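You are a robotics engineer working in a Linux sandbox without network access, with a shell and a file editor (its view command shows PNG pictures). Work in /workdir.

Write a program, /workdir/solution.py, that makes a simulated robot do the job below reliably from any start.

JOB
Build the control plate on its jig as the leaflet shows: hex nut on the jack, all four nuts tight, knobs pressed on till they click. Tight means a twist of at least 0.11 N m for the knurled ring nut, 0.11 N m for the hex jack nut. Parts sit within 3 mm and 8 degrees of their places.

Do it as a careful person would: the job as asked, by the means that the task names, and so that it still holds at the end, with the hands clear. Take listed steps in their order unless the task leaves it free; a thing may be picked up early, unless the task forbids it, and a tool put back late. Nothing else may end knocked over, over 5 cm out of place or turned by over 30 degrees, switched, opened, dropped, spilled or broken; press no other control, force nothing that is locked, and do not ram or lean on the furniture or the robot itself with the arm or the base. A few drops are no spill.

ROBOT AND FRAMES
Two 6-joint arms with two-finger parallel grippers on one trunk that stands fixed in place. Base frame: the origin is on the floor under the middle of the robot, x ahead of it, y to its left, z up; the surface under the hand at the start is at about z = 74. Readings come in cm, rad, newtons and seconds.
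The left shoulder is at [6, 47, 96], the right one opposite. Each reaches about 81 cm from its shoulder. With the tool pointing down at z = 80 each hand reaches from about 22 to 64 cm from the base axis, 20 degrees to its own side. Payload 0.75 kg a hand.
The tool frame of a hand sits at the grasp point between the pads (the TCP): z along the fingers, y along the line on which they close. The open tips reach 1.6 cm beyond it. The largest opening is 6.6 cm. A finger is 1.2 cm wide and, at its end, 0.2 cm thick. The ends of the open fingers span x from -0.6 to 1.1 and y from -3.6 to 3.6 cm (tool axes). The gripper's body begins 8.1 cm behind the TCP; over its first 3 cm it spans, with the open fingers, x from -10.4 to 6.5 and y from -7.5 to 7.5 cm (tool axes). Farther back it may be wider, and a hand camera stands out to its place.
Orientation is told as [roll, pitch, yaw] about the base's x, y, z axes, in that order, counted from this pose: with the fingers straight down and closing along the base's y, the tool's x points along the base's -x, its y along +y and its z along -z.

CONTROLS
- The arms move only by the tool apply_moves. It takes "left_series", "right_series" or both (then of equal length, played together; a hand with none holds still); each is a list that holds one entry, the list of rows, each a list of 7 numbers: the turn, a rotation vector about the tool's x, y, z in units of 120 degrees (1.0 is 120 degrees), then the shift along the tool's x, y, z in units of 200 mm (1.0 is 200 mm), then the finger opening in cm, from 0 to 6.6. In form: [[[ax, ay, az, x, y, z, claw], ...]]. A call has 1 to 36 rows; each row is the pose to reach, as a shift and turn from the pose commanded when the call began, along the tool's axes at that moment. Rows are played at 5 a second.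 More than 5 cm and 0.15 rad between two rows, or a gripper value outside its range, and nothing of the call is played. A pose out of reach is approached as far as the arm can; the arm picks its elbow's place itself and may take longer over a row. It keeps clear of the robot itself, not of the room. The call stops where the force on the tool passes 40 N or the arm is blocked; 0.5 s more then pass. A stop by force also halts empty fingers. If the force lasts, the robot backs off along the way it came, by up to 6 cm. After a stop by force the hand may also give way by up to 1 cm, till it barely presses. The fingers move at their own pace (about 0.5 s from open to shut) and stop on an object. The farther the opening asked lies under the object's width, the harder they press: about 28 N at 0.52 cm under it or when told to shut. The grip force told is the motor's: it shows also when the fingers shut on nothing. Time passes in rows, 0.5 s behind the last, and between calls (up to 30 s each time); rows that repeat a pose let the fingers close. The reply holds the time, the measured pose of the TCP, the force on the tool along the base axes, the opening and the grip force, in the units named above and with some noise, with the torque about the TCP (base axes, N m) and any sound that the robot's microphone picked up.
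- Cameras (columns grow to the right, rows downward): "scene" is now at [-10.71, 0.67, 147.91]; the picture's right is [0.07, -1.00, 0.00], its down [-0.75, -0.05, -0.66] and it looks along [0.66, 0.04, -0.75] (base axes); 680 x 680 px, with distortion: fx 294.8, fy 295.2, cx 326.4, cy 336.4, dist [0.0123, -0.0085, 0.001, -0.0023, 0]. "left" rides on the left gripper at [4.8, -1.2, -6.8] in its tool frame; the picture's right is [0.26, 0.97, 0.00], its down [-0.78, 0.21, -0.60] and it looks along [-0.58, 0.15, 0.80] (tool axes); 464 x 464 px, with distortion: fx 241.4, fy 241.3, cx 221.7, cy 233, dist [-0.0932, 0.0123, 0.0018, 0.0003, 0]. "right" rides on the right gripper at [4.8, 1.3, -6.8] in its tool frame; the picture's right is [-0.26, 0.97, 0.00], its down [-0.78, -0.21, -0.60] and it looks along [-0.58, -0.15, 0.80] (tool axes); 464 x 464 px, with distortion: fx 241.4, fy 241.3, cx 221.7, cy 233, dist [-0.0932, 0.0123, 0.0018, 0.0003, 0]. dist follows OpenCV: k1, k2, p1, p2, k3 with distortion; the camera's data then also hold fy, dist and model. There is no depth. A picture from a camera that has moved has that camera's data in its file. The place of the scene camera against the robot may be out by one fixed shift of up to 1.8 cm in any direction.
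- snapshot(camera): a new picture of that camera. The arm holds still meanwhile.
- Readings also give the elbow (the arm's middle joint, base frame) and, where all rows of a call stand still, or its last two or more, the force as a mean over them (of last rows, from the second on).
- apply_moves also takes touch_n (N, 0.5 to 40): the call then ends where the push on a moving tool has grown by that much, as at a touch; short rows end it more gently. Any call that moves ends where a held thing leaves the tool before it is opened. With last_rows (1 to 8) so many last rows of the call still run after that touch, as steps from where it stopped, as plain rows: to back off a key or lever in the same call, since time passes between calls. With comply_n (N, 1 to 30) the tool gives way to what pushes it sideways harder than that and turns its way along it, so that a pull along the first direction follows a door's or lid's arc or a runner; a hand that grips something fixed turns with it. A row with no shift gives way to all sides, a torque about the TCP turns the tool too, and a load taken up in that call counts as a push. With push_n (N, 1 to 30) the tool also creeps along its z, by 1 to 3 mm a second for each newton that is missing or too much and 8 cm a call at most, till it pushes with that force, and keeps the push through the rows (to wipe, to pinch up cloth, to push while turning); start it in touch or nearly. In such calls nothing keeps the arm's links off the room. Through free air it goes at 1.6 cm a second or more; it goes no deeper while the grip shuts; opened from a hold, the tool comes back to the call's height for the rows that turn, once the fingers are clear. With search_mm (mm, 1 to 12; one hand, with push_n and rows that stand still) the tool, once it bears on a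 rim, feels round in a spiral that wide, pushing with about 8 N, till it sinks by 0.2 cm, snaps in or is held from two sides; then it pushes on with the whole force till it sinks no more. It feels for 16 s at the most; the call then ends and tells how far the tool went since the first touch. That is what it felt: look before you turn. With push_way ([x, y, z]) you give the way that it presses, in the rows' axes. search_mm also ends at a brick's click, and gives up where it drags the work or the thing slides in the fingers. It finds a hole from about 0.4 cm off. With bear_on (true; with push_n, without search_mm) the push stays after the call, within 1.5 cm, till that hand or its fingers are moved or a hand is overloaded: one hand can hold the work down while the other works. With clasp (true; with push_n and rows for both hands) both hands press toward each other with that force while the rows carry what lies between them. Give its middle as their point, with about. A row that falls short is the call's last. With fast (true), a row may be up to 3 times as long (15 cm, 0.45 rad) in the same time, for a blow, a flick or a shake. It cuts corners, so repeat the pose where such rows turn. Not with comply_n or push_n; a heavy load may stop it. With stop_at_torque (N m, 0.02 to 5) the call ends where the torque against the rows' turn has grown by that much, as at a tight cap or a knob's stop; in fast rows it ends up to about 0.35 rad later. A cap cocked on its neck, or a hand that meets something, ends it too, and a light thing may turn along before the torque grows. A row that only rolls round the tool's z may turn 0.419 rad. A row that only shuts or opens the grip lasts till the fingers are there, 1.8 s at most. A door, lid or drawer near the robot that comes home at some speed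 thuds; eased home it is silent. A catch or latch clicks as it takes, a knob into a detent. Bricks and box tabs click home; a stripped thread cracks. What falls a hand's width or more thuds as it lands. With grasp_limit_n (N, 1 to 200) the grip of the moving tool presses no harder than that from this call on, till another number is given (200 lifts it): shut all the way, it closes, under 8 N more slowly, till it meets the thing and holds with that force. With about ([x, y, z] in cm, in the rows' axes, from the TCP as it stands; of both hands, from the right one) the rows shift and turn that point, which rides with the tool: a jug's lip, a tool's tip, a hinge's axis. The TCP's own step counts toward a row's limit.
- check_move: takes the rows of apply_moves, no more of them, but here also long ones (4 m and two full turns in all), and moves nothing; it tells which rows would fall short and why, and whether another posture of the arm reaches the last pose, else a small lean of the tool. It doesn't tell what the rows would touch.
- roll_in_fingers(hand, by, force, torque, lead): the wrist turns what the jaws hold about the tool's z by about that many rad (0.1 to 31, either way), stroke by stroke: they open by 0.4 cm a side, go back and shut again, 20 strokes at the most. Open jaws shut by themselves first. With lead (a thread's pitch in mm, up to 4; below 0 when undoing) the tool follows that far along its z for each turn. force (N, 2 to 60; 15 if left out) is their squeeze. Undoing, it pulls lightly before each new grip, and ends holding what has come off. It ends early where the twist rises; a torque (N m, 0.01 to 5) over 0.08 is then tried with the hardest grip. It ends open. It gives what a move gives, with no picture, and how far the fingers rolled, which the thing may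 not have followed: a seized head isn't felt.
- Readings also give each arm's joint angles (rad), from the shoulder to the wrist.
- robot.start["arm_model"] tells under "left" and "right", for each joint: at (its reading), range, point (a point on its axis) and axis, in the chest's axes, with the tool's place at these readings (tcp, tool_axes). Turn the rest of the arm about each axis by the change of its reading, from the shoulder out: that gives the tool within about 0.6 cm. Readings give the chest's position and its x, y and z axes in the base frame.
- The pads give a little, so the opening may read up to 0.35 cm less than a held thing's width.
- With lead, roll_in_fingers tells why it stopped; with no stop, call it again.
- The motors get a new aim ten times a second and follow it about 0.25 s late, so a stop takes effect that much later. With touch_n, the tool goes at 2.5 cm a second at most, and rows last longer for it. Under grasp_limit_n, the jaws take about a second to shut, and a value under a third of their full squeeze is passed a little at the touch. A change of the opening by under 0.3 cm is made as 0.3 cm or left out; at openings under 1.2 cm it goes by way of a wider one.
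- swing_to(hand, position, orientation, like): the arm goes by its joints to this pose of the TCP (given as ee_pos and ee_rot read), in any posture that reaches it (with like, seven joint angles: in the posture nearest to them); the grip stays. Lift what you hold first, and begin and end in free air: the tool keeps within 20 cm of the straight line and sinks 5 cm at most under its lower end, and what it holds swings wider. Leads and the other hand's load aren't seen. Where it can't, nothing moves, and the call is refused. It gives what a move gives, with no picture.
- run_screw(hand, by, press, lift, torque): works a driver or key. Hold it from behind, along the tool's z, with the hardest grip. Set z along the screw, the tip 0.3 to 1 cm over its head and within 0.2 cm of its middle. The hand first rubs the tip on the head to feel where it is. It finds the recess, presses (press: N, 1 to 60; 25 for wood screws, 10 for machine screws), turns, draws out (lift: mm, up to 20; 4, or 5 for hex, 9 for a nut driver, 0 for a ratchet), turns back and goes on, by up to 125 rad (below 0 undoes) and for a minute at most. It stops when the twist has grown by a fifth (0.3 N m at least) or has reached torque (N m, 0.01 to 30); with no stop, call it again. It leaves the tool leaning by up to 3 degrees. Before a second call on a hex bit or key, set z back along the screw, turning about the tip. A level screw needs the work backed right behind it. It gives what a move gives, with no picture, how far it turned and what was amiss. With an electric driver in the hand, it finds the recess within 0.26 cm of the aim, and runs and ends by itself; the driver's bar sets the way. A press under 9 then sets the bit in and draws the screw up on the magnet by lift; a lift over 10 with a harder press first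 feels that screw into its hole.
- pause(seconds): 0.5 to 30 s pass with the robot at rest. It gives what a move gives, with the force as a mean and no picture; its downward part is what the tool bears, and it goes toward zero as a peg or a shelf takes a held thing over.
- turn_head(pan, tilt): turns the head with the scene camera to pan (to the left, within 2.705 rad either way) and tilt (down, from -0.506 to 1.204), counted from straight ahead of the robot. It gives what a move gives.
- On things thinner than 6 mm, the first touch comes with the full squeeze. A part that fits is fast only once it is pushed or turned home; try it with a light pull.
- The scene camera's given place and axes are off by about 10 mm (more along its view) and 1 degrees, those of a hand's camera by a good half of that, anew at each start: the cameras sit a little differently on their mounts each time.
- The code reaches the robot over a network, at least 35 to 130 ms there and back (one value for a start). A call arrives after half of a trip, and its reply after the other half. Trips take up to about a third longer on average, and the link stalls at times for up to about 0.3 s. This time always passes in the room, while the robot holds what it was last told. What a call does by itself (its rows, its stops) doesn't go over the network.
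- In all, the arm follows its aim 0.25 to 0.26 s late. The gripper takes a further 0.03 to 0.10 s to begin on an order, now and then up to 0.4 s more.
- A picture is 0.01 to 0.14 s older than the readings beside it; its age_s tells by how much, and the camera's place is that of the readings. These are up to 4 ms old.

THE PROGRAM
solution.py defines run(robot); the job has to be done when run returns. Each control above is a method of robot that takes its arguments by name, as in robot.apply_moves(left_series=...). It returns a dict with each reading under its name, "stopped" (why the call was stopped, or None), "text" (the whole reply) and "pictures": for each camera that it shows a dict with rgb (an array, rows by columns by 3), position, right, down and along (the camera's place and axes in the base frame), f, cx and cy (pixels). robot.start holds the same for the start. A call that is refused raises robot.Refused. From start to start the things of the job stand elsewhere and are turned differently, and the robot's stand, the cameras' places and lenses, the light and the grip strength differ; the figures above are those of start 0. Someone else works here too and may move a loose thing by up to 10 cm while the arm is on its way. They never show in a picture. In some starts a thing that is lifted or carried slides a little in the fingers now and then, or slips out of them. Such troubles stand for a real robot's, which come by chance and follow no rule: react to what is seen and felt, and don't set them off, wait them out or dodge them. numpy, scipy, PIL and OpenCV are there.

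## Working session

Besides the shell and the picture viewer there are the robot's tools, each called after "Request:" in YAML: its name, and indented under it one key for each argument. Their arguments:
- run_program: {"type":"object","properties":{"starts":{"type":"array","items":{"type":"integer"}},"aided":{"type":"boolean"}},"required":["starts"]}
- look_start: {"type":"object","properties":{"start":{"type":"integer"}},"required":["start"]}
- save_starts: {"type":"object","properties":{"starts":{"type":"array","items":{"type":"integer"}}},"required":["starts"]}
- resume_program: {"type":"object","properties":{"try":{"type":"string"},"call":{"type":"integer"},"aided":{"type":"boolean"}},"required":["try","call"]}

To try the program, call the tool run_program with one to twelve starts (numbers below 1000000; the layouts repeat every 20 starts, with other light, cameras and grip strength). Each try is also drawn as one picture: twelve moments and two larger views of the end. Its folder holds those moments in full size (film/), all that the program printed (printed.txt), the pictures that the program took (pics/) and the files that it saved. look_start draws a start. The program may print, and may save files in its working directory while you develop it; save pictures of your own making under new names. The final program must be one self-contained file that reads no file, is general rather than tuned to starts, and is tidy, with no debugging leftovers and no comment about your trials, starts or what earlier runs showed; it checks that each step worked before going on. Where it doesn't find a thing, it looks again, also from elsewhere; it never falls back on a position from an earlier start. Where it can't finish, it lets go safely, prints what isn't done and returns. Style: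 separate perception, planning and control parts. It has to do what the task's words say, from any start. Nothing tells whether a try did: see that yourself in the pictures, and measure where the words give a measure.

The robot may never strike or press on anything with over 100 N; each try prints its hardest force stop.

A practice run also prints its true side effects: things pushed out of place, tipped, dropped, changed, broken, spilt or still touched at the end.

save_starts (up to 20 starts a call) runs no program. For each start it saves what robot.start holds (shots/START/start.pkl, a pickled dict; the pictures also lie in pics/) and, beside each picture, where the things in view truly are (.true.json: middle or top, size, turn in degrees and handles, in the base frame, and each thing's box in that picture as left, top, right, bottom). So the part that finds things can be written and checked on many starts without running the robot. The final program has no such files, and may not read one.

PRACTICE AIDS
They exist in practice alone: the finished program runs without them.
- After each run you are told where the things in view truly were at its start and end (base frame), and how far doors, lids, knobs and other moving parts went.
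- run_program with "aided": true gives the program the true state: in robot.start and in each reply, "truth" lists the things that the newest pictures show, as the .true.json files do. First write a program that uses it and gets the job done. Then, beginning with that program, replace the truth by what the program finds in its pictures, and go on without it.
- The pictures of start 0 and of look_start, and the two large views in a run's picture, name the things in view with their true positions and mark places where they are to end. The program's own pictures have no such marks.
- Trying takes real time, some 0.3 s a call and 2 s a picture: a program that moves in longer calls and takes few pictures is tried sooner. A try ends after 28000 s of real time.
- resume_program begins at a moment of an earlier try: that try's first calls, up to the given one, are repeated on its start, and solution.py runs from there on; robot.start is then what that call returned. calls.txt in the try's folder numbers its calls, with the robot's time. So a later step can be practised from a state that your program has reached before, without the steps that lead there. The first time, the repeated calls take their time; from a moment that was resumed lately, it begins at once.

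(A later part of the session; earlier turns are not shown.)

Request:
run_program:
  starts: [0,1,3]

```text
start 0: the program ran to its end; ended at 13 s after 108 calls; force stops 0; side effects: none; picture: runs/028_start0/film.png
truly, at the start (base frame, cm): control pot middle [29.2, 15.0, 75.6], turned -15.0 degrees; control pot middle [29.8, -6.3, 75.6], turned 106.0 degrees; control pot middle [49.1, 36.2, 75.6], turned 136.0 degrees; jack socket middle [51.9, 22.1, 75.5], turned 4.0 degrees; bare control plate middle [52.0, 10.0, 75.8], turned -90.0 degrees; brass washer middle [37.3, -6.0, 75.7], turned 95.0 degrees; brass washer middle [41.8, -5.9, 75.7], turned 90.0 degrees; brass washer middle [47.1, -7.5, 74.6], turned 99.0 degrees; brass washer middle [50.6, -5.9, 75.7], turned 90.0 degrees; knurled ring nut middle [37.4, -11.5, 75.8], turned 90.0 degrees; knurled ring nut middle [41.8, -11.5, 75.8], turned 90.0 degrees; knurled ring nut middle [46.2, -11.5, 75.8], turned 90.0 degrees; hex jack nut middle [50.6, -11.5, 75.8], turned 90.0 degrees; cream dome knob middle [27.9, 20.5, 74.9], turned 30.0 degrees; cream dome knob middle [34.7, 24.0, 74.9], turned 161.0 degrees; cream dome knob middle [30.3, 5.9, 74.9], turned 87.0 degrees
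truly, at the end (base frame, cm): control pot middle [29.2, 15.0, 75.6], turned -15.0 degrees; control pot middle [29.8, -6.3, 75.6], turned 106.0 degrees; control pot middle [49.1, 36.2, 75.6], turned 136.0 degrees; jack socket middle [51.9, 22.1, 75.5], turned 4.0 degrees; bare control plate middle [52.0, 10.0, 75.8], turned -90.0 degrees; brass washer middle [37.3, -6.0, 75.7], turned 95.0 degrees; brass washer middle [41.8, -5.9, 75.7], turned 90.0 degrees; knurled ring nut middle [37.4, -11.5, 75.8], turned 90.0 degrees; knurled ring nut middle [41.8, -11.5, 75.8], turned 90.0 degrees; knurled ring nut middle [46.2, -11.5, 75.8], turned 90.0 degrees; cream dome knob middle [27.9, 20.5, 74.9], turned 30.0 degrees; cream dome knob middle [34.7, 24.0, 74.9], turned 161.0 degrees; cream dome knob middle [30.3, 5.9, 74.9], turned 87.0 degrees; blue lead middle [33.5, -39.0, 74.2]; red pickup middle [28.5, 47.5, 75.0], turned -87.0 degrees; yellow lead middle [33.5, -27.5, 74.2]

start 1: the program ran to its end; ended at 261 s after 216 calls; force stops 0; side effects: none; picture: runs/028_start1/film.png
truly, at the start (base frame, cm): control pot middle [36.6, -0.8, 75.6], turned -94.0 degrees; control pot middle [34.7, -15.1, 75.6], turned 178.0 degrees; control pot middle [55.3, 8.6, 75.6], turned 27.0 degrees; jack socket middle [34.1, 14.3, 75.5], turned 154.0 degrees; bare control plate middle [57.0, -5.0, 75.8], turned -90.0 degrees; brass washer middle [43.1, -22.4, 74.6], turned 85.0 degrees; brass washer middle [46.8, -20.9, 75.7], turned 90.0 degrees; brass washer middle [51.2, -20.9, 75.7], turned 90.0 degrees; brass washer middle [56.0, -22.7, 74.6], turned 86.0 degrees; knurled ring nut middle [42.4, -26.5, 75.8], turned 90.0 degrees; knurled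 ring nut middle [46.8, -26.5, 75.8], turned 90.0 degrees; knurled ring nut middle [51.2, -26.5, 75.8], turned 90.0 degrees; hex jack nut middle [55.6, -26.5, 75.8], turned 90.0 degrees; cream dome knob middle [34.2, 21.0, 74.9], turned -122.0 degrees; cream dome knob middle [62.2, -13.6, 74.9], turned -113.0 degrees; cream dome knob middle [49.6, 13.0, 74.9], turned 116.0 degrees
truly, at the end (base frame, cm): control pot middle [36.6, -0.8, 75.6], turned -94.0 degrees; control pot middle [34.7, -15.1, 75.6], turned 178.0 degrees; control pot middle [55.3, 8.6, 75.6], turned 27.0 degrees; jack socket middle [34.1, 14.3, 75.5], turned 154.0 degrees; bare control plate middle [57.0, -5.0, 75.8], turned -90.0 degrees; brass washer middle [43.1, -22.4, 74.6], turned 85.0 degrees; brass washer middle [46.8, -20.9, 75.7], turned 90.0 degrees; brass washer middle [51.2, -20.9, 75.7], turned 90.0 degrees; brass washer middle [56.0, -22.7, 74.6], turned 86.0 degrees; knurled ring nut middle [42.4, -26.5, 75.8], turned 90.0 degrees; knurled ring nut middle [46.8, -26.5, 75.8], turned 90.0 degrees; knurled ring nut middle [51.2, -26.5, 75.8], turned 90.0 degrees; hex jack nut middle [55.6, -26.5, 75.8], turned 90.0 degrees; cream dome knob middle [34.2, 21.0, 74.9], turned -122.0 degrees; cream dome knob middle [62.2, -13.6, 74.9], turned -113.0 degrees; cream dome knob middle [49.6, 13.0, 74.9], turned 116.0 degrees

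start 3: the program ran to its end; ended at 291 s after 223 calls; force stops 0; side effects: none; picture: runs/028_start3/film.png
truly, at the start (base frame, cm): control pot middle [58.0, 23.3, 75.6], turned 89.0 degrees; control pot middle [56.3, 12.9, 75.6], turned -98.0 degrees; control pot middle [45.8, 26.8, 75.6], turned 8.0 degrees; jack socket middle [52.1, -7.0, 75.5], turned 33.0 degrees; bare control plate middle [57.0, 0.0, 75.8], turned -90.0 degrees; brass washer middle [42.4, -15.9, 75.7], turned 90.0 degrees; brass washer middle [47.0, -17.8, 74.6], turned 93.0 degrees; brass washer middle [51.5, -18.1, 74.6], turned 96.0 degrees; brass washer middle [55.6, -15.9, 75.7], turned 90.0 degrees; knurled ring nut middle [42.4, -21.5, 75.8], turned 90.0 degrees; knurled ring nut middle [46.8, -21.5, 75.8], turned 90.0 degrees; knurled ring nut middle [51.2, -21.5, 75.8], turned 90.0 degrees; hex jack nut middle [55.6, -21.5, 75.8], turned 90.0 degrees; cream dome knob middle [59.6, 31.2, 74.9], turned -120.0 degrees; cream dome knob middle [37.0, 13.0, 74.9], turned -109.0 degrees; cream dome knob middle [51.8, 1.5, 74.9], turned -2.0 degrees
truly, at the end (base frame, cm): control pot middle [58.0, 23.3, 75.6], turned 89.0 degrees; control pot middle [56.3, 12.9, 75.6], turned -98.0 degrees; control pot middle [45.8, 26.8, 75.6], turned 8.0 degrees; jack socket middle [52.1, -7.0, 75.5], turned 33.0 degrees; bare control plate middle [57.0, 0.0, 75.8], turned -90.0 degrees; brass washer middle [42.4, -15.9, 75.7], turned 90.0 degrees; brass washer middle [47.0, -17.8, 74.6], turned 93.0 degrees; brass washer middle [51.5, -18.1, 74.6], turned 96.0 degrees; brass washer middle [55.6, -15.9, 75.7], turned 90.0 degrees; knurled ring nut middle [42.4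, -21.5, 75.8], turned 90.0 degrees; knurled ring nut middle [46.8, -21.5, 75.8], turned 90.0 degrees; knurled ring nut middle [51.2, -21.5, 75.8], turned 90.0 degrees; hex jack nut middle [55.6, -21.5, 75.8], turned 90.0 degrees; cream dome knob middle [59.6, 31.2, 74.9], turned -120.0 degrees; cream dome knob middle [37.0, 13.0, 74.9], turned -109.0 degrees; cream dome knob middle [51.8, 1.5, 74.9], turned -2.0 degrees
```

```bash
cd /workdir; wc -l src/*.py; cat src/0_dev.py src/1_geometry.py src/2_models.py
```

```text
   17 src/0_dev.py
  186 src/1_geometry.py
  154 src/2_models.py
  163 src/3_view.py
  246 src/4_find.py
  338 src/5_arm.py
   95 src/6_see.py
  203 src/7_plan.py
  403 src/8_job.py
 1805 total
def note(*a):
    import numpy as np
    def f(x):
        if isinstance(x,np.ndarray): return np.array2string(x,precision=3,suppress_small=True,max_line_width=250)
        if isinstance(x,(float,np.floating)): return f'{x:.3f}'
        return str(x)
    line=' '.join([f'[{CALLS[0]}]']+[f(x) for x in a])
    if LOG[0] is None: print(line)
    else: LOG[0].write(line+'\n'); LOG[0].flush()
CALLS=[0]; LOG=[None]
LAGS=[]
SHOWN=[None]
def SHOW(*a):
    if SHOWN[0]: SHOWN[0](*a)
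CHECKS=[None]
def CHECK(*a):
    if CHECKS[0]: CHECKS[0](*a)
import collections
import functools
import itertools

import cv2
import numpy as np
from scipy.spatial import ConvexHull
from scipy.spatial.transform import Rotation

X_AXIS, Y_AXIS, UP = np.eye(3)
deg = np.radians
norm = np.linalg.norm


class Trouble(Exception):
    """A step did not work."""


# ============================================================ geometry

def turn(vector):
    return cv2.Rodrigues(np.asarray(vector, float).reshape(3, 1))[0]


def turn_vector(R):
    return Rotation.from_matrix(R).as_rotvec()


def pose(position=(0, 0, 0), R=None):
    T = np.eye(4)
    T[:3, 3] = position
    if R is not None:
        T[:3, :3] = R
    return T


def upright(position, yaw=0.0):
    return pose(position, turn(UP * yaw))


def inverse(T):
    return pose(-T[:3, :3].T @ T[:3, 3], T[:3, :3].T)


def carry(T, points):
    return np.asarray(points, float) @ T[:3, :3].T + T[:3, 3]


def twist(step, pivot):
    """The motion that turns by step[3:] about pivot and shifts by step[:3]."""
    R = turn(step[3:])
    return pose(pivot - R @ pivot + step[:3], R)


def untwist(T, pivot):
    return np.r_[carry(T, pivot) - pivot, turn_vector(T[:3, :3])]


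def shifted(T, shift):
    return pose(shift) @ T


def unit(v):
    return v / (norm(v, axis=-1, keepdims=True) + 1e-12)


def wrap(angle, period=2 * np.pi):
    return (angle + period / 2) % period - period / 2


def yaw_of(T):
    return np.arctan2(T[1, 0] - T[0, 1], T[0, 0] + T[1, 1])


def tilt_of(T):
    return np.arccos(np.clip(T[2, 2], -1, 1))


def circle(radius, x=0.0, y=0.0, sides=24):
    a = np.arange(sides) * 2 * np.pi / sides
    if sides > 6:
        radius *= 1 + (np.pi / sides) ** 2 / 3
    return np.c_[x + radius * np.cos(a), y + radius * np.sin(a)]


def rectangle(x0, x1, y0, y1):
    return np.array([[x0, y0], [x1, y0], [x1, y1], [x0, y1]], float)


def level(outline, z):
    return np.c_[outline, np.full(len(outline), z)]


def fill(size, points):
    """A mask of the convex hull of (column, row) points."""
    hull = cv2.convexHull(np.rint(np.clip(points, -2000, 2000) * 16).astype(np.int32))
    return cv2.fillConvexPoly(np.zeros(size, np.uint8), hull, 1, shift=4) > 0


class Solid:
    """A convex body, with sample points along its edges and along rims drawn on its faces."""

    def __init__(self, corners, tone=None, step=0.25, rims=()):
        self.corners, self.tone, self.rims = np.asarray(corners, float), tone, rims
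        hull = ConvexHull(self.corners)
        faces = hull.equations
        self.planes = faces[np.unique(faces.round(6), axis=0, return_index=True)[1]]
        self.middle = self.corners.mean(0)
        self.radius = norm(self.corners - self.middle, axis=1).max()
        edges = []
        for i, (simplex, neighbours) in enumerate(zip(hull.simplices, hull.neighbors)):
            for k, j in enumerate(neighbours):
                if i < j and faces[i, :3] @ faces[j, :3] < 0.99999:
                    edges.append((*self.corners[np.delete(simplex, k)], faces[i, :3], faces[j, :3]))
        for rim, normal in rims:
            edges += [(a, b, normal, normal) for a, b in zip(rim, np.roll(rim, 1, 0))]
        points, spans, normals = [], [], []
        for a, b, n1, n2 in edges:
            count = max(1, int(norm(b - a) / step + 0.8))
            points += [a + (b - a) * (k + 0.5) / count for k in range(count)]
            spans += [(b - a) / count] * count
            normals += [(n1, n2)] * count
        self.points, self.spans, self.normals = map(np.array, (points, spans, normals))
        bend = (self.normals[:, 0] * self.normals[:, 1]).sum(1)
        self.sharp = (bend < 0.7) | (bend > 0.99999)

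    def shows(self, eye):
        """Which edge samples are outline or crease as seen from eye."""
        front = np.einsum("nkj,nj->nk", self.normals, eye - self.points) > 0
        return (front[:, 0] != front[:, 1]) | (front[:, 0] & self.sharp)

    def entry(self, eye, points, margin=0.0):
        """The share of the way from eye to each point at which it enters the solid, else inf."""
        way = points - eye
        t = np.clip(way @ (self.middle - eye) / (way * way).sum(1), 0, 1)
        near = norm(eye + t[:, None] * way - self.middle, axis=1) < self.radius + 2 * margin + 0.02
        share = np.full(len(points), np.inf)
        if near.any():
            rate = way[near] @ self.planes[:, :3].T
            t = -(self.planes[:, :3] @ eye + self.planes[:, 3] - margin) / np.where(rate == 0, 1e-12, rate)
            first, last = np.where(rate < 0, t, 0).max(1), np.where(rate >= 0, t, 1).min(1)
            share[near] = np.where(first < np.minimum(last, 1), first, np.inf)
        return share

    def distance(self, points):
        return (points @ self.planes[:, :3].T + self.planes[:, 3]).max(1)


def prism(outline, z0, z1, tone=None, holes=(), step=0.25, through=False):
    rims = [(level(h, z1), UP) for h in holes] + [(level(h, z0), -UP) for h in holes if through]
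    return Solid(np.vstack([level(outline, z0), level(outline, z1)]), tone, step, rims)


def lathe(profile, tone, step=0.15):
    return Solid(np.vstack([level(circle(r), z) for r, z in profile]), tone, step)


class Shape:
    """A rigid body made of convex solids."""

    def __init__(self, solids):
        self.solids = solids
        self.points = np.vstack([s.points for s in solids])
        self.spans = np.vstack([s.spans for s in solids])
        self.corners = np.vstack([s.corners for s in solids])
        self.middle = (self.corners.min(0) + self.corners.max(0)) / 2
        self.radius = norm(self.corners - self.middle, axis=1).max()

    def entries(self, eye, points, margin=0.0):
        return np.array([s.entry(eye, points, margin) for s in self.solids])

    def hides(self, eye, points, margin=0.0):
        way = unit(points - eye)
        near = norm(np.cross(way, self.middle - eye), axis=1) < self.radius + 2 * margin + 0.02
        hidden = np.zeros(len(points), bool)
        if near.any():
            hidden[near] = np.isfinite(self.entries(eye, points[near], margin)).any(0)
        return hidden

    def shows(self, eye):
        index = np.flatnonzero(np.concatenate([s.shows(eye) for s in self.solids]))
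        return index[~self.hides(eye, self.points[index], -0.004)]

    def distance(self, points):
        return np.min([s.distance(points) for s in self.solids], axis=0)


# ============================================================ the station and its parts
# The work frame has its origin on the bench under the middle of the jig, x away from the robot.

BENCH_HEIGHT = 74.0
POST_Y = (6.3, 2.1, -2.1, -6.3)             # three pots and the jack
BLOCK_TOP, LOW_BLOCK_TOP, BOARD_TOP = 2.48, 1.64, 0.5
POT_FLOOR, JACK_FLOOR = 1.8, 0.78
PLATE_SEAT, WASHER_SEAT, NUT_SEAT, KNOB_SEAT = 3.08, 3.28, 3.43, 4.03
BUSHING_TOP, SHAFT_TOP, PIN_TOP = 3.88, 4.98, 1.92
PLATE_STAND = np.array([12.0, 0.0, 1.7])
PEG_X = (-2.6, 1.8, 6.2, 10.6)
WASHER_PEG_Y, NUT_PEG_Y, PEG_TOP = -15.9, -21.5, 1.6
PEGS = [np.array([x, y, PEG_TOP]) for y in (WASHER_PEG_Y, NUT_PEG_Y) for x in PEG_X]
LEANING = pose((1.17, 0, -0.52), turn(Y_AXIS * deg(41)))     # a ring that leans on a peg
BENCH = (-20.0, 19.0)                       # from its front edge to the leaflets
LEAFLET_FOOT, LEAFLET_SLANT = 18.0, 0.65
BOARD = (-5.97, 13.97, -23.97, -13.03)


def jig_solids():
    screws = [circle(0.32, x, y, 12) for x in (-2.2, 2.2) for y in (-10.41, 10.41)]
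    pockets = [circle(1.24, 0, y, 32) for y in POST_Y[:3]]
    socket = rectangle(-0.86, 0.86, POST_Y[3] - 1.01, POST_Y[3] + 1.01)
    pins = [prism(circle(0.12, -1.77, y + side, 8), BLOCK_TOP, 2.97, "brass")
            for y in POST_Y[:3] for side in (-1.05, 1.05)]
    return [prism(rectangle(-3.39, 3.39, -11.48, 11.48), 0, 0.77, "walnut", screws, 0.4),
            prism(rectangle(-2.59, 2.59, -4.2, 8.6), 0.77, BLOCK_TOP - 0.02, "walnut", pockets, 0.4),
            prism(rectangle(-1.97, 1.97, -8.58, -4.2), 0.77, LOW_BLOCK_TOP - 0.02, "walnut", [socket], 0.3),
            *pins]


def board_solids():
    screws = [circle(0.32, x, y, 12) for x in (-5.3, 13.3) for y in (-23.29, -13.7)]
    solids = [prism(rectangle(*BOARD), 0, BOARD_TOP - 0.02, "wood", screws, 0.5)]
    for x in PEG_X:
        for y in (WASHER_PEG_Y, NUT_PEG_Y):
            solids += [prism(circle(0.58, x, y, 12), BOARD_TOP, PEG_TOP - 0.04, "wood", step=0.4),
                       prism(circle(0.27, x, y, 8), PEG_TOP - 0.04, PIN_TOP, "wood", step=0.4)]
    return solids


def pot_solids():
    lugs = [prism(rectangle(-2.49, -1.96, y - 0.145, y + 0.145), 0.9, 0.97, "brass", step=0.15)
            for y in (-0.52, 0, 0.52)]
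    return [prism(circle(1.2, sides=32), 0, 1.08, "steel"),
            prism(circle(0.82), 1.08, 1.28, "steel"),
            lathe([(0.447, 1.28), (0.447, 1.9), (0.3, 2.08)], "steel"),
            prism(circle(0.275, sides=16), 2.08, 3.18, "brass", step=0.15),
            prism(rectangle(-1.96, -0.8, -0.79, 0.79), 0.9, 1.03, "orange", step=0.15), *lugs]


def jack_solids():
    return [prism(rectangle(-0.78, 0.78, -0.93, 0.93), 0, 2.09, "black", step=0.15),
            prism(circle(0.795), 2.09, 2.2, "steel"),
            lathe([(0.445, 2.2), (0.445, 2.85), (0.34, 3.05)], "steel"),
            prism(circle(0.275, sides=16), 3.0, 3.1, "black")]


def plate_solids():
    a = np.linspace(0, np.pi, 17)
    end = np.c_[1.8 * np.cos(a), 7.6 + 1.8 * np.sin(a)]
    holes = [circle(0.48, 0, y, 16) for y in POST_Y] + [circle(0.18, 0, y, 10) for y in (-8.51, 8.51)]
    return [prism(np.vstack([end, -end]), 0, 0.2, "steel", holes, 0.4, through=True)]


def ring_solids(outline, hole, height, tone):
    return [prism(outline, 0, height, tone, [circle(hole, sides=20)], 0.15, through=True)]


class Kind:
    """A sort of part: its shape, where the finger tips take it and how it may be turned."""

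    def __init__(self, name, solids, grip_width, grip_height, leeway, easy_lean, period=None):
        self.name, self.shape = name, Shape(solids)
        self.grip_width, self.grip_height = grip_width, grip_height
        self.leeway = leeway            # how much higher the tips may take it, or let it go
        self.easy_lean = deg(easy_lean)
        self.period = period            # turn after which it looks the same; None if round
        self.height = self.shape.corners[:, 2].max()
        self.falls = []                 # how it may lie on a level top when it has toppled


class Part:
    """A part at pose T; score tells how well it was seen, and from how far."""

    def __init__(self, kind, T, score=0.0, distance=0.0):
        self.kind, self.T, self.score, self.distance = kind, T, score, distance

    @property
    def middle(self):
        return carry(self.T, UP * self.kind.height / 2)

    @property
    def body(self):
        return self.kind.shape, self.T


class Relief:
    """The height of the highest thing over each cell of the bench."""

    CELL, CORNER, SIZE = 0.15, np.array([-30.0, -50.0]), (480, 700)

    def __init__(self, bodies=()):
        self.grid = np.zeros(self.SIZE, np.float32)
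        for shape, T in bodies:
            for solid in shape.solids:
                corners = carry(T, solid.corners)
                cells = (corners[:, :2] - self.CORNER) / self.CELL
                low = np.maximum(cells.min(0).astype(int), 0)
                patch = self.grid[low[0]:max(0, int(cells[:, 0].max()) + 2), low[1]:max(0, int(cells[:, 1].max()) + 2)]
                if patch.size:
                    np.maximum(patch, fill(patch.shape, (cells - low)[:, ::-1]) * corners[:, 2].max(), out=patch)

    @classmethod
    def cells(cls, points):
        index = np.clip(np.rint((points[..., :2] - cls.CORNER) / cls.CELL).astype(int), 0, np.array(cls.SIZE) - 1)
        return index[..., 0], index[..., 1]

    def at(self, points):
        return self.grid[self.cells(points)]


STATION = Shape(jig_solids() + board_solids())
STAND = Shape([prism(rectangle(10.4, 13.6, -8.55, 8.55), 0, 0.2, "wood", step=0.5),
               prism(rectangle(11.2, 12.8, -7.6, 7.6), 0.2, 1.7, "wood", step=0.5)])
FIXTURES = [(STATION, np.eye(4)), (STAND, np.eye(4))]
POT = Kind("pot", pot_solids(), 0.89, 1.48, 0.1, 16, 2 * np.pi)
JACK = Kind("jack", jack_solids(), 0.89, 2.4, 0.1, 16, np.pi)
PLATE = Kind("plate", plate_solids(), 3.6, -0.2, 0.3, 30, np.pi)
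WASHER = Kind("washer", ring_solids(circle(0.89, sides=32), 0.48, 0.15, "brass"), 1.78, -0.15, 0.23, 20)
RING_NUT = Kind("ring nut", ring_solids(circle(0.83, sides=32), 0.45, 0.4, "black"), 1.66, -0.05, 0.2, 22)
HEX_NUT = Kind("hex nut", ring_solids(circle(0.866, sides=6), 0.46, 0.4, "steel"), 1.6, -0.05, 0.2, 22, np.pi / 3)
KNOB = Kind("knob", [lathe(((0.98, 0), (0.98, 1.45), (0.7, 1.67), (0.3, 1.79)), "cream")], 1.96, 0.35, 0.5, 20)
RINGS, TALL_PARTS = (WASHER, RING_NUT, HEX_NUT), (POT, JACK, KNOB)

# The hand, in its tool frame.
TIP_Z, TIP_X0, TIP_X1 = 1.55, -0.1, 0.87
TIP = np.array([(TIP_X0 + TIP_X1) / 2, 0, TIP_Z])
FINGER_END = np.array([(TIP_X1, 0, TIP_Z), (TIP_X0, 0, TIP_Z), (TIP_X1, 0.21, TIP_Z), (TIP_X0, 0.21, TIP_Z),
                       (1.68, 0.39, -2.5), (-1.56, 0.39, -2.5), (1.68, 1.99, -2.5), (-1.56, 1.2, -2.5)])
FINGER_ROOT = np.vstack([FINGER_END[4:], [(3.4, 0.7, -5.5), (3.4, 3.2, -5.5), (-2.6, 0.7, -5.5), (-2.6, 2.6, -5.5),
                                          (2.0, 0.8, -8.1), (2.0, 3.2, -8.1), (-2.6, 0.8, -8.1), (-2.6, 3.2, -8.1)]])
HAND_BODY = Shape([prism(rectangle(-2.8, 3.0, -7.5, 7.5), -13, -8.1, step=1.5),
                   prism(rectangle(3.0, 6.5, -2.8, 2.8), -11, -6.6, step=1.5),
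                   prism(rectangle(-10.4, -2.8, -2.6, 2.6), -13, -8.1, step=1.5)])
FINGER = Shape([Solid(FINGER_END, "black", 0.12), Solid(FINGER_ROOT, "black", 1.0)])
OTHER_FINGER = Shape([Solid(s.corners * [1, -1, 1], "black", step) for s, step in zip(FINGER.solids, (0.12, 1.0))])


def fingers_at(tool, opening):
    """Both fingers as (shape, pose)."""
    return [(FINGER, tool @ pose((0, opening / 2, 0))), (OTHER_FINGER, tool @ pose((0, -opening / 2, 0)))]
```

```bash
cd /workdir; cat src/5_arm.py
```

```text
# ============================================================ control: one arm

FLANGE = np.array([[0, 0, 1.0], [0, 1, 0], [-1, 0, 0]])
FINGERS_DOWN = np.diag([-1.0, 1, -1])
JOINT_AXES = (UP, Y_AXIS, Y_AXIS, X_AXIS, Y_AXIS, X_AXIS)
FULL_OPEN = 6.6
SOFTNESS = np.array([0, 1, 0.9, 2.5, 2.3, 0])
LEARNING = (0.4, 0.6, 0.3, 0.3, 0.3, 0.3)
SURE_PLAY = (0.7, 0.9, 0.7, 0.7, 0.7, 0.7)


class Linkage:
    """The arm's kinematics. Joints: waist, shoulder, elbow bend, forearm roll, wrist pitch, wrist roll."""

    def __init__(self, model, chest):
        points = np.array(model["point"], float)
        self.shoulder = points[1] + chest
        self.upper, self.fore = norm(points[3] - points[1]), norm(points[5] - points[3])
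        self.hand = norm(model["tcp"] - points[5])
        self.reach = np.sqrt(self.upper ** 2 + self.fore ** 2 + 2 * self.upper * self.fore * np.cos(0.39))
        rise = np.arcsin((points[3, 2] - points[1, 2]) / self.upper)
        if (points[3] - points[1])[:2] @ (points[5] - points[1])[:2] < 0:
            rise = np.pi - rise
        self.lowest = model["range"][1][1] - model["at"][1] - rise
        self.roll_limit = model["range"][6][1]

    def chain(self, q):
        """Tool pose, and the axis and a point of each joint."""
        R, at, axes, points = np.eye(3), self.shoulder, [], []
        for axis, angle, length in zip(JOINT_AXES, q, (0, self.upper, self.fore, 0, 0, self.hand)):
            axes.append(R @ axis)
            points.append(at)
            R = R @ turn(axis * angle)
            at = at + R[:, 0] * length
        return pose(at, R @ FLANGE), np.array(axes), np.array(points)

    def tool(self, q):
        return self.chain(q)[0]

    def joints(self, T):
        """Joint angles for a tool pose or a stack of them; beyond reach the elbow is straight."""
        wrist = T[..., :3, 3] - self.hand * T[..., :3, 2] - self.shoulder
        waist = np.arctan2(wrist[..., 1], wrist[..., 0])
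        cosine = ((wrist * wrist).sum(-1) - self.upper ** 2 - self.fore ** 2) / (2 * self.upper * self.fore)
        bend = np.arccos(np.clip(cosine, -1, 1))
        shoulder = (-np.arctan2(wrist[..., 2], norm(wrist[..., :2], axis=-1))
                    - np.arctan2(self.fore * np.sin(bend), self.upper + self.fore * np.cos(bend)))
        forearm = Rotation.from_euler("ZY", np.c_[waist.ravel(), (shoulder + bend).ravel()]).as_matrix()
        M = forearm.reshape(waist.shape + (3, 3)).swapaxes(-1, -2) @ T[..., :3, :3] @ FLANGE.T
        return np.stack([waist, shoulder, bend, np.arctan2(M[..., 1, 0], -M[..., 2, 0]),
                         np.arccos(np.clip(M[..., 0, 0], -1, 1)), np.arctan2(M[..., 0, 1], M[..., 0, 2])], -1)

    def slack(self, q):
        """The smallest angle left to a limit or a singular posture."""
        _, shoulder, bend, forearm, pitch, roll = np.moveaxis(q, -1, 0)
        return np.min([self.lowest - 0.04 - shoulder, (bend - 0.36) / 2, 2.7 - bend, 1.5 - abs(forearm),
                       pitch - 0.3, 2.1 - pitch, self.roll_limit - 0.12 - abs(roll)], axis=0)


class Calibration:
    """Kalman filter for where the arm truly is: its base, its joints' zeros and its camera's mount."""

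    SIGHTING = np.diag(np.square([0.02] * 3 + [0.0008] * 3))

    def __init__(self, linkage, base, mount):
        self.linkage, self.base, self.mount = linkage, base, mount.copy()
        self.zeros = np.zeros(6)
        self.spread = np.diag(np.square([2.0, 2.0, 0.7, 0.006, 0.006, 0.05]
                                        + [0.02, 0.012, 0.012, 0.045, 0.04, 0.055] + [0.45] * 3 + [0.008] * 3))

    def tool(self, q):
        return self.base @ self.linkage.tool(q + self.zeros)

    def joints(self, T):
        return self.linkage.joints(inverse(self.base) @ T) - self.zeros

    def rates(self, q, pivot):
        """The twist of the camera about pivot for each unit of each unknown."""
        tool, axes, points = self.linkage.chain(q + self.zeros)
        axes, points, camera = axes @ self.base[:3, :3].T, carry(self.base, points), self.base @ tool @ self.mount
        frame = (self.base @ tool)[:3, :3].T

        def spins(directions, through):
            return np.c_[np.cross(directions, pivot - through), directions]

        def slides(directions):
            return np.c_[directions, np.zeros((3, 3))]

        return np.vstack([slides(np.eye(3)), spins(np.eye(3), np.zeros(3)), spins(axes, points),
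                          slides(frame), spins(frame, camera[:3, 3])]).T

    def doubt(self, q, pivot):
        J = self.rates(q, pivot)
        return J @ self.spread @ J.T + self.SIGHTING

    def absorb(self, J, error, noise):
        gain = self.spread @ J.T @ np.linalg.inv(J @ self.spread @ J.T + noise)
        step = gain @ error
        self.spread = self.spread - gain @ J @ self.spread
        self.spread = (self.spread + self.spread.T) / 2
        self.base = twist(step[:6], np.zeros(3)) @ self.base
        self.zeros = self.zeros + step[6:12]
        self.mount = twist(step[12:], self.mount[:3, 3]) @ self.mount

    def learn_camera(self, q, camera, information, pivot):
        """Take in a measured camera pose."""
        self.spread[:3, :3] += np.eye(3) * 0.012 ** 2
        noise = np.linalg.inv(information + 1e-3 * np.eye(6)) + self.SIGHTING
        error = untwist(camera @ inverse(self.tool(q) @ self.mount), pivot)
        self.absorb(self.rates(q, pivot), error, noise)

    def learn_mount(self, mount, information):
        """Take in a measured pose of the camera in the tool frame."""
        noise = np.linalg.inv(information + 1e-3 * np.eye(6)) + self.SIGHTING / 2
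        self.absorb(np.eye(18)[12:], untwist(mount @ inverse(self.mount), self.mount[:3, 3]), noise)


class Arm:
    """Moves one arm in the work frame, making up for the friction of its joints."""

    def __init__(self, robot, side):
        self.robot, self.side = robot, side
        self.linkage = Linkage(robot.start["arm_model"][side], np.array(robot.start["chest position"]))
        self.take(robot.start)
        self.told_mount = inverse(self.linkage.tool(self.q)) @ View(robot.start["pictures"][side]).told
        self.cal = Calibration(self.linkage, np.eye(4), self.told_mount)
        self.order = self.q.copy()      # the joint angles last commanded
        self.in_step = False            # whether that order is known exactly
        self.claw, self.squeeze = FULL_OPEN, 200
        # How far each joint stays off its order after it has moved up (row 0) or down (row 1).
        self.lag = np.array([[-2, 4, -4, -3, -3, -5], [2, 45, 9, 3, 6, 5]]) * 1e-3
        self.play_used = np.full(6, 0.5)    # 1 where a joint is about to move up, 0 where down

    def take(self, reply):
        R = Rotation.from_euler("xyz", reply[self.side + "_ee_rot"]).as_matrix() @ FINGERS_DOWN
        self.q = self.linkage.joints(pose(reply[self.side + "_ee_pos"], R))
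        self.opening = reply[self.side + "_width"]
        self.force = np.array(reply[self.side + "_force"])
        self.moment = np.array(reply[self.side + "_moment"])
        self.reply = reply
        if reply.get("stopped") or "heard" in reply["text"]: note('TEXT', self.side, reply["stopped"], [l for l in reply["text"].split("\n") if not l.startswith(("left_", "right_", "chest", "head pan", "time"))])

    @property
    def tool(self):
        return self.cal.tool(self.q)

    def slack(self, T):
        return self.linkage.slack(self.cal.joints(T))

    @property
    def tip(self):
        return carry(self.tool, TIP)

    @property
    def shoulder(self):
        return carry(self.cal.base, self.linkage.shoulder)

    def wrist(self, T):
        return T[:3, 3] - self.linkage.hand * T[:3, 2]

    def beyond_reach(self, T):
        """The level way by which the wrist lies too far out for a tool pose, zero if it does not."""
        out = self.wrist(T) - self.shoulder
        return unit(out * [1, 1, 0]) * max(0, norm(out[:2]) - np.sqrt(self.linkage.reach ** 2 - out[2] ** 2))

    def snapshot(self):
        view = View(self.robot.snapshot(camera=self.side)["pictures"][self.side])
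        view.q, view.opening = self.q, self.opening
        self.locate(view)
        return view

    def locate(self, view):
        """Set a view's camera and fingers from the calibration."""
        view.tool = self.cal.tool(view.q)
        view.T = view.tool @ self.cal.mount
        view.screens = fingers_at(view.tool, view.opening)

    def play(self, orders, claw=None, **options):
        """Command a list of joint angles, one for each row."""
        self.claw = self.claw if claw is None else float(np.clip(claw, 0, FULL_OPEN))
        poses, last = [], self.order
        for order in orders:
            step = untwist(inverse(self.linkage.tool(last)) @ self.linkage.tool(order), np.zeros(3))
            swing = max(norm(step[3:]), abs(order - last).max())
            parts = int(max(norm(step[:3]) / 4.2, swing / (0.4 if options.get("fast") else 0.135))) + 1
            poses += [last + (order - last) * (k + 1) / parts for k in range(parts)]
            last = order
        while poses:
            back, rows = inverse(self.linkage.tool(self.order)), []
            for order in poses[:36]:
                step = untwist(back @ self.linkage.tool(order), np.zeros(3))
                if rows and norm(step[3:]) > 2.6:
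                    break
                rows.append([*map(float, step[3:] / deg(120)), *map(float, step[:3] / 20), self.claw])
            reply = self.robot.apply_moves(**{self.side + "_series": [rows]}, **options)
            band = np.maximum(self.lag[1] - self.lag[0], 2e-3) * SURE_PLAY
            for order in poses[:len(rows)]:
                self.play_used, self.order = np.clip(self.play_used + (order - self.order) / band, 0, 1), order
            poses = poses[len(rows):]
            self.take(reply)
            if reply["stopped"]:
                self.order, self.play_used, self.in_step = self.q.copy(), np.clip(self.lag[1] / band, 0, 1), False
                return reply["stopped"]
        return None

    def swing(self, q):
        """Go to joint angles by an absolute order, so that the commanded pose is known exactly."""
        T = self.linkage.tool(q)
        angles = Rotation.from_matrix(T[:3, :3] @ FINGERS_DOWN).as_euler("xyz")
        reply = self.robot.swing_to(hand=self.side, position=T[:3, 3].tolist(), orientation=angles.tolist())
        self.take(reply)
        self.in_step = not reply["stopped"]
        self.order, self.play_used = (q if self.in_step else self.q).copy(), np.full(6, 0.5)
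        self.check(reply["stopped"])

    def path(self, goals, pace, fast=False, q=None):
        """Joint angles along straight lines of the tool through the goals."""
        route, q = [], self.q if q is None else q
        for goal in goals:
            start, end = self.cal.tool(q), self.cal.joints(goal)
            if self.linkage.slack(end) < -0.05:
                raise Trouble("out of reach")
            count = int(max(norm(goal[:3, 3] - start[:3, 3]) / pace, norm(goal[:3, 2] - start[:3, 2]) / 0.08,
                            abs(end[5] - q[5]) / (0.35 if fast else 0.125))) + 1
            for share in np.arange(1, count + 1) / count:
                axis = unit(start[:3, 2] + share * (goal[:3, 2] - start[:3, 2]))
                side = unit(np.cross(axis, X_AXIS))
                joints = self.cal.joints(pose(start[:3, 3] + share * (goal[:3, 3] - start[:3, 3]),
                                              np.c_[np.cross(side, axis), side, axis]))
                joints[5] = q[5] + share * (end[5] - q[5])
                route.append(joints)
            q = end
        return route

    def orders(self, route):
        """The orders for a route, each joint ahead by its lag, and the way that each joint moves last."""
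        at, order, heading, orders = self.q, self.order, np.zeros(6), []
        for q in route:
            moves = abs(q - at) > 6e-4
            heading = np.where(moves, np.sign(q - at), heading)
            order = np.where(moves, q - np.where(heading > 0, *self.lag), order)
            at = np.where(moves, q, at)
            orders.append(order)
        return orders, heading

    def follow(self, route, claw=None, free=True, **options):
        """Run through joint angles; in free air, learn the joints' lags."""
        start, (orders, heading) = self.q, self.orders(route)
        stopped = self.play(orders + orders[-1:], claw, **options)
        if free and self.in_step:
            for j in np.flatnonzero(heading):
                row, gone = int(heading[j] < 0), (self.q[j] - start[j]) * heading[j]
                lag = self.q[j] - self.order[j]
                if abs(gone) > 2e-3 or (self.lag[row, j] - lag) * heading[j] > 0:
                    self.lag[row, j] += np.clip(LEARNING[j] * (lag - self.lag[row, j]), -0.005, 0.005)
        return stopped

    def move(self, *goals, claw=None, pace=2.5, **options):
        """Go through tool poses in free air."""
        self.check(self.follow(self.path(goals, pace, options.get("fast")), claw, **options))

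    def steps(self, shift, point=TIP):
        """Joint steps for a small shift of a point of the tool, by the shoulder and the light wrist joints."""
        tool, axes, points = self.linkage.chain(self.q + self.cal.zeros)
        rates = np.cross(axes, carry(tool, point) - points) @ self.cal.base[:3, :3].T
        ease = np.array([0.1, 1, 0.1, 1, 1, 0])
        return ease * (np.linalg.pinv(rates.T * ease) @ shift)

    def taken_up(self, step):
        """The order at which the joints are just about to follow a step."""
        band = (self.lag[1] - self.lag[0]) * SURE_PLAY
        ahead = np.minimum(band * (1 - self.play_used), np.maximum(self.q - self.order - self.lag[0] + 1.5e-3, 0))
        return self.order + np.where(step > 4e-4, ahead, 0) - np.where(step < -4e-4, band * self.play_used, 0)

    def nudge(self, shift, point=TIP):
        """Shift the tool a little from where it is."""
        step, count = self.steps(shift, point), int(norm(shift) / 0.2) + 1
        if shift[2] < 0.1:
            step[1] = max(step[1], 0)
        order = self.taken_up(step)
        self.check(self.play([order + step * min(1, (k + 1) / count) for k in range(count + 1)]))

    def glide(self, goal, point=TIP, sideways=0.07, height=0.06, tries=7):
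        """Come down until a point of the tool is where the goal puts it; tells what is left."""
        for left in range(tries, -1, -1):
            miss = carry(goal, point) - carry(self.tool, point)
            aligned = norm(miss[:2]) < sideways or left < 3
            if left == 0 or aligned and abs(miss[2]) < height:
                return miss
            if miss[2] > 2 * height:
                self.move(shifted(self.tool, UP * 0.8), shifted(goal, UP * 0.3), pace=0.5)
            else:
                drop = max(-miss[2], 0)
                self.nudge(np.r_[miss[:2], -drop if aligned and drop < 0.3 else -drop * 0.55], point)

    def relax(self):
        """Stop pressing on whatever the tool touches."""
        self.check(self.play([self.q - self.lag.mean(0)] * 2))
        self.play_used[:] = 0.5

    def bearing(self, depth):
        """The joint steps that press straight down, as hard as a spring sunk by depth."""
        tool, axes, points = self.linkage.chain(self.q + self.cal.zeros)
        levers = -np.cross(axes, carry(tool, TIP) - points)[:, 2]
        step = levers * SOFTNESS
        return step * depth / (step @ levers)

    def wiggle(self, radius, depth, spin=0.0, turns=3):
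        """Bear down while the wrist leads the tool round a widening spiral."""
        down = self.bearing(depth)
        order, share = self.taken_up(down * [0, 1, 0, 0, 0, 0]) + down, np.arange(1, 11 * turns + 1) / (11 * turns)
        size, phase = (0.08 + radius * share) / 21.5, 2 * np.pi * turns * share
        orders = np.tile(order, (len(share), 1))
        orders[:, 3:] += np.c_[size * np.sin(phase), size * np.cos(phase), spin * np.sin(phase * 5 / 3)]
        self.check(self.play([*orders, order, order]))

    def circling(self, pivot, angles):
        """A route that turns the tool about an upright axis with the shoulder and the elbow at rest."""
        start, route = self.tool, []
        for angle in angles:
            T = twist(np.r_[0, 0, 0, UP * angle], pivot) @ start
            wrist = self.wrist(self.cal.tool(np.r_[self.cal.joints(T)[0], self.q[1:]]))
            R = turn(np.cross(unit(pivot - self.wrist(T)), unit(pivot - wrist))) @ T[:3, :3]
            route.append(self.cal.joints(pose(wrist + self.linkage.hand * R[:, 2], R)))
        return route

    @staticmethod
    def check(stopped):
        if stopped:
            raise Trouble("the arm was stopped")

    def grip(self, opening, squeeze=None):
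        """Move the fingers alone."""
        options = {}
        if squeeze is not None and squeeze != self.squeeze:
            self.squeeze = options["grasp_limit_n"] = squeeze
        self.play([self.order], opening, **options)
```

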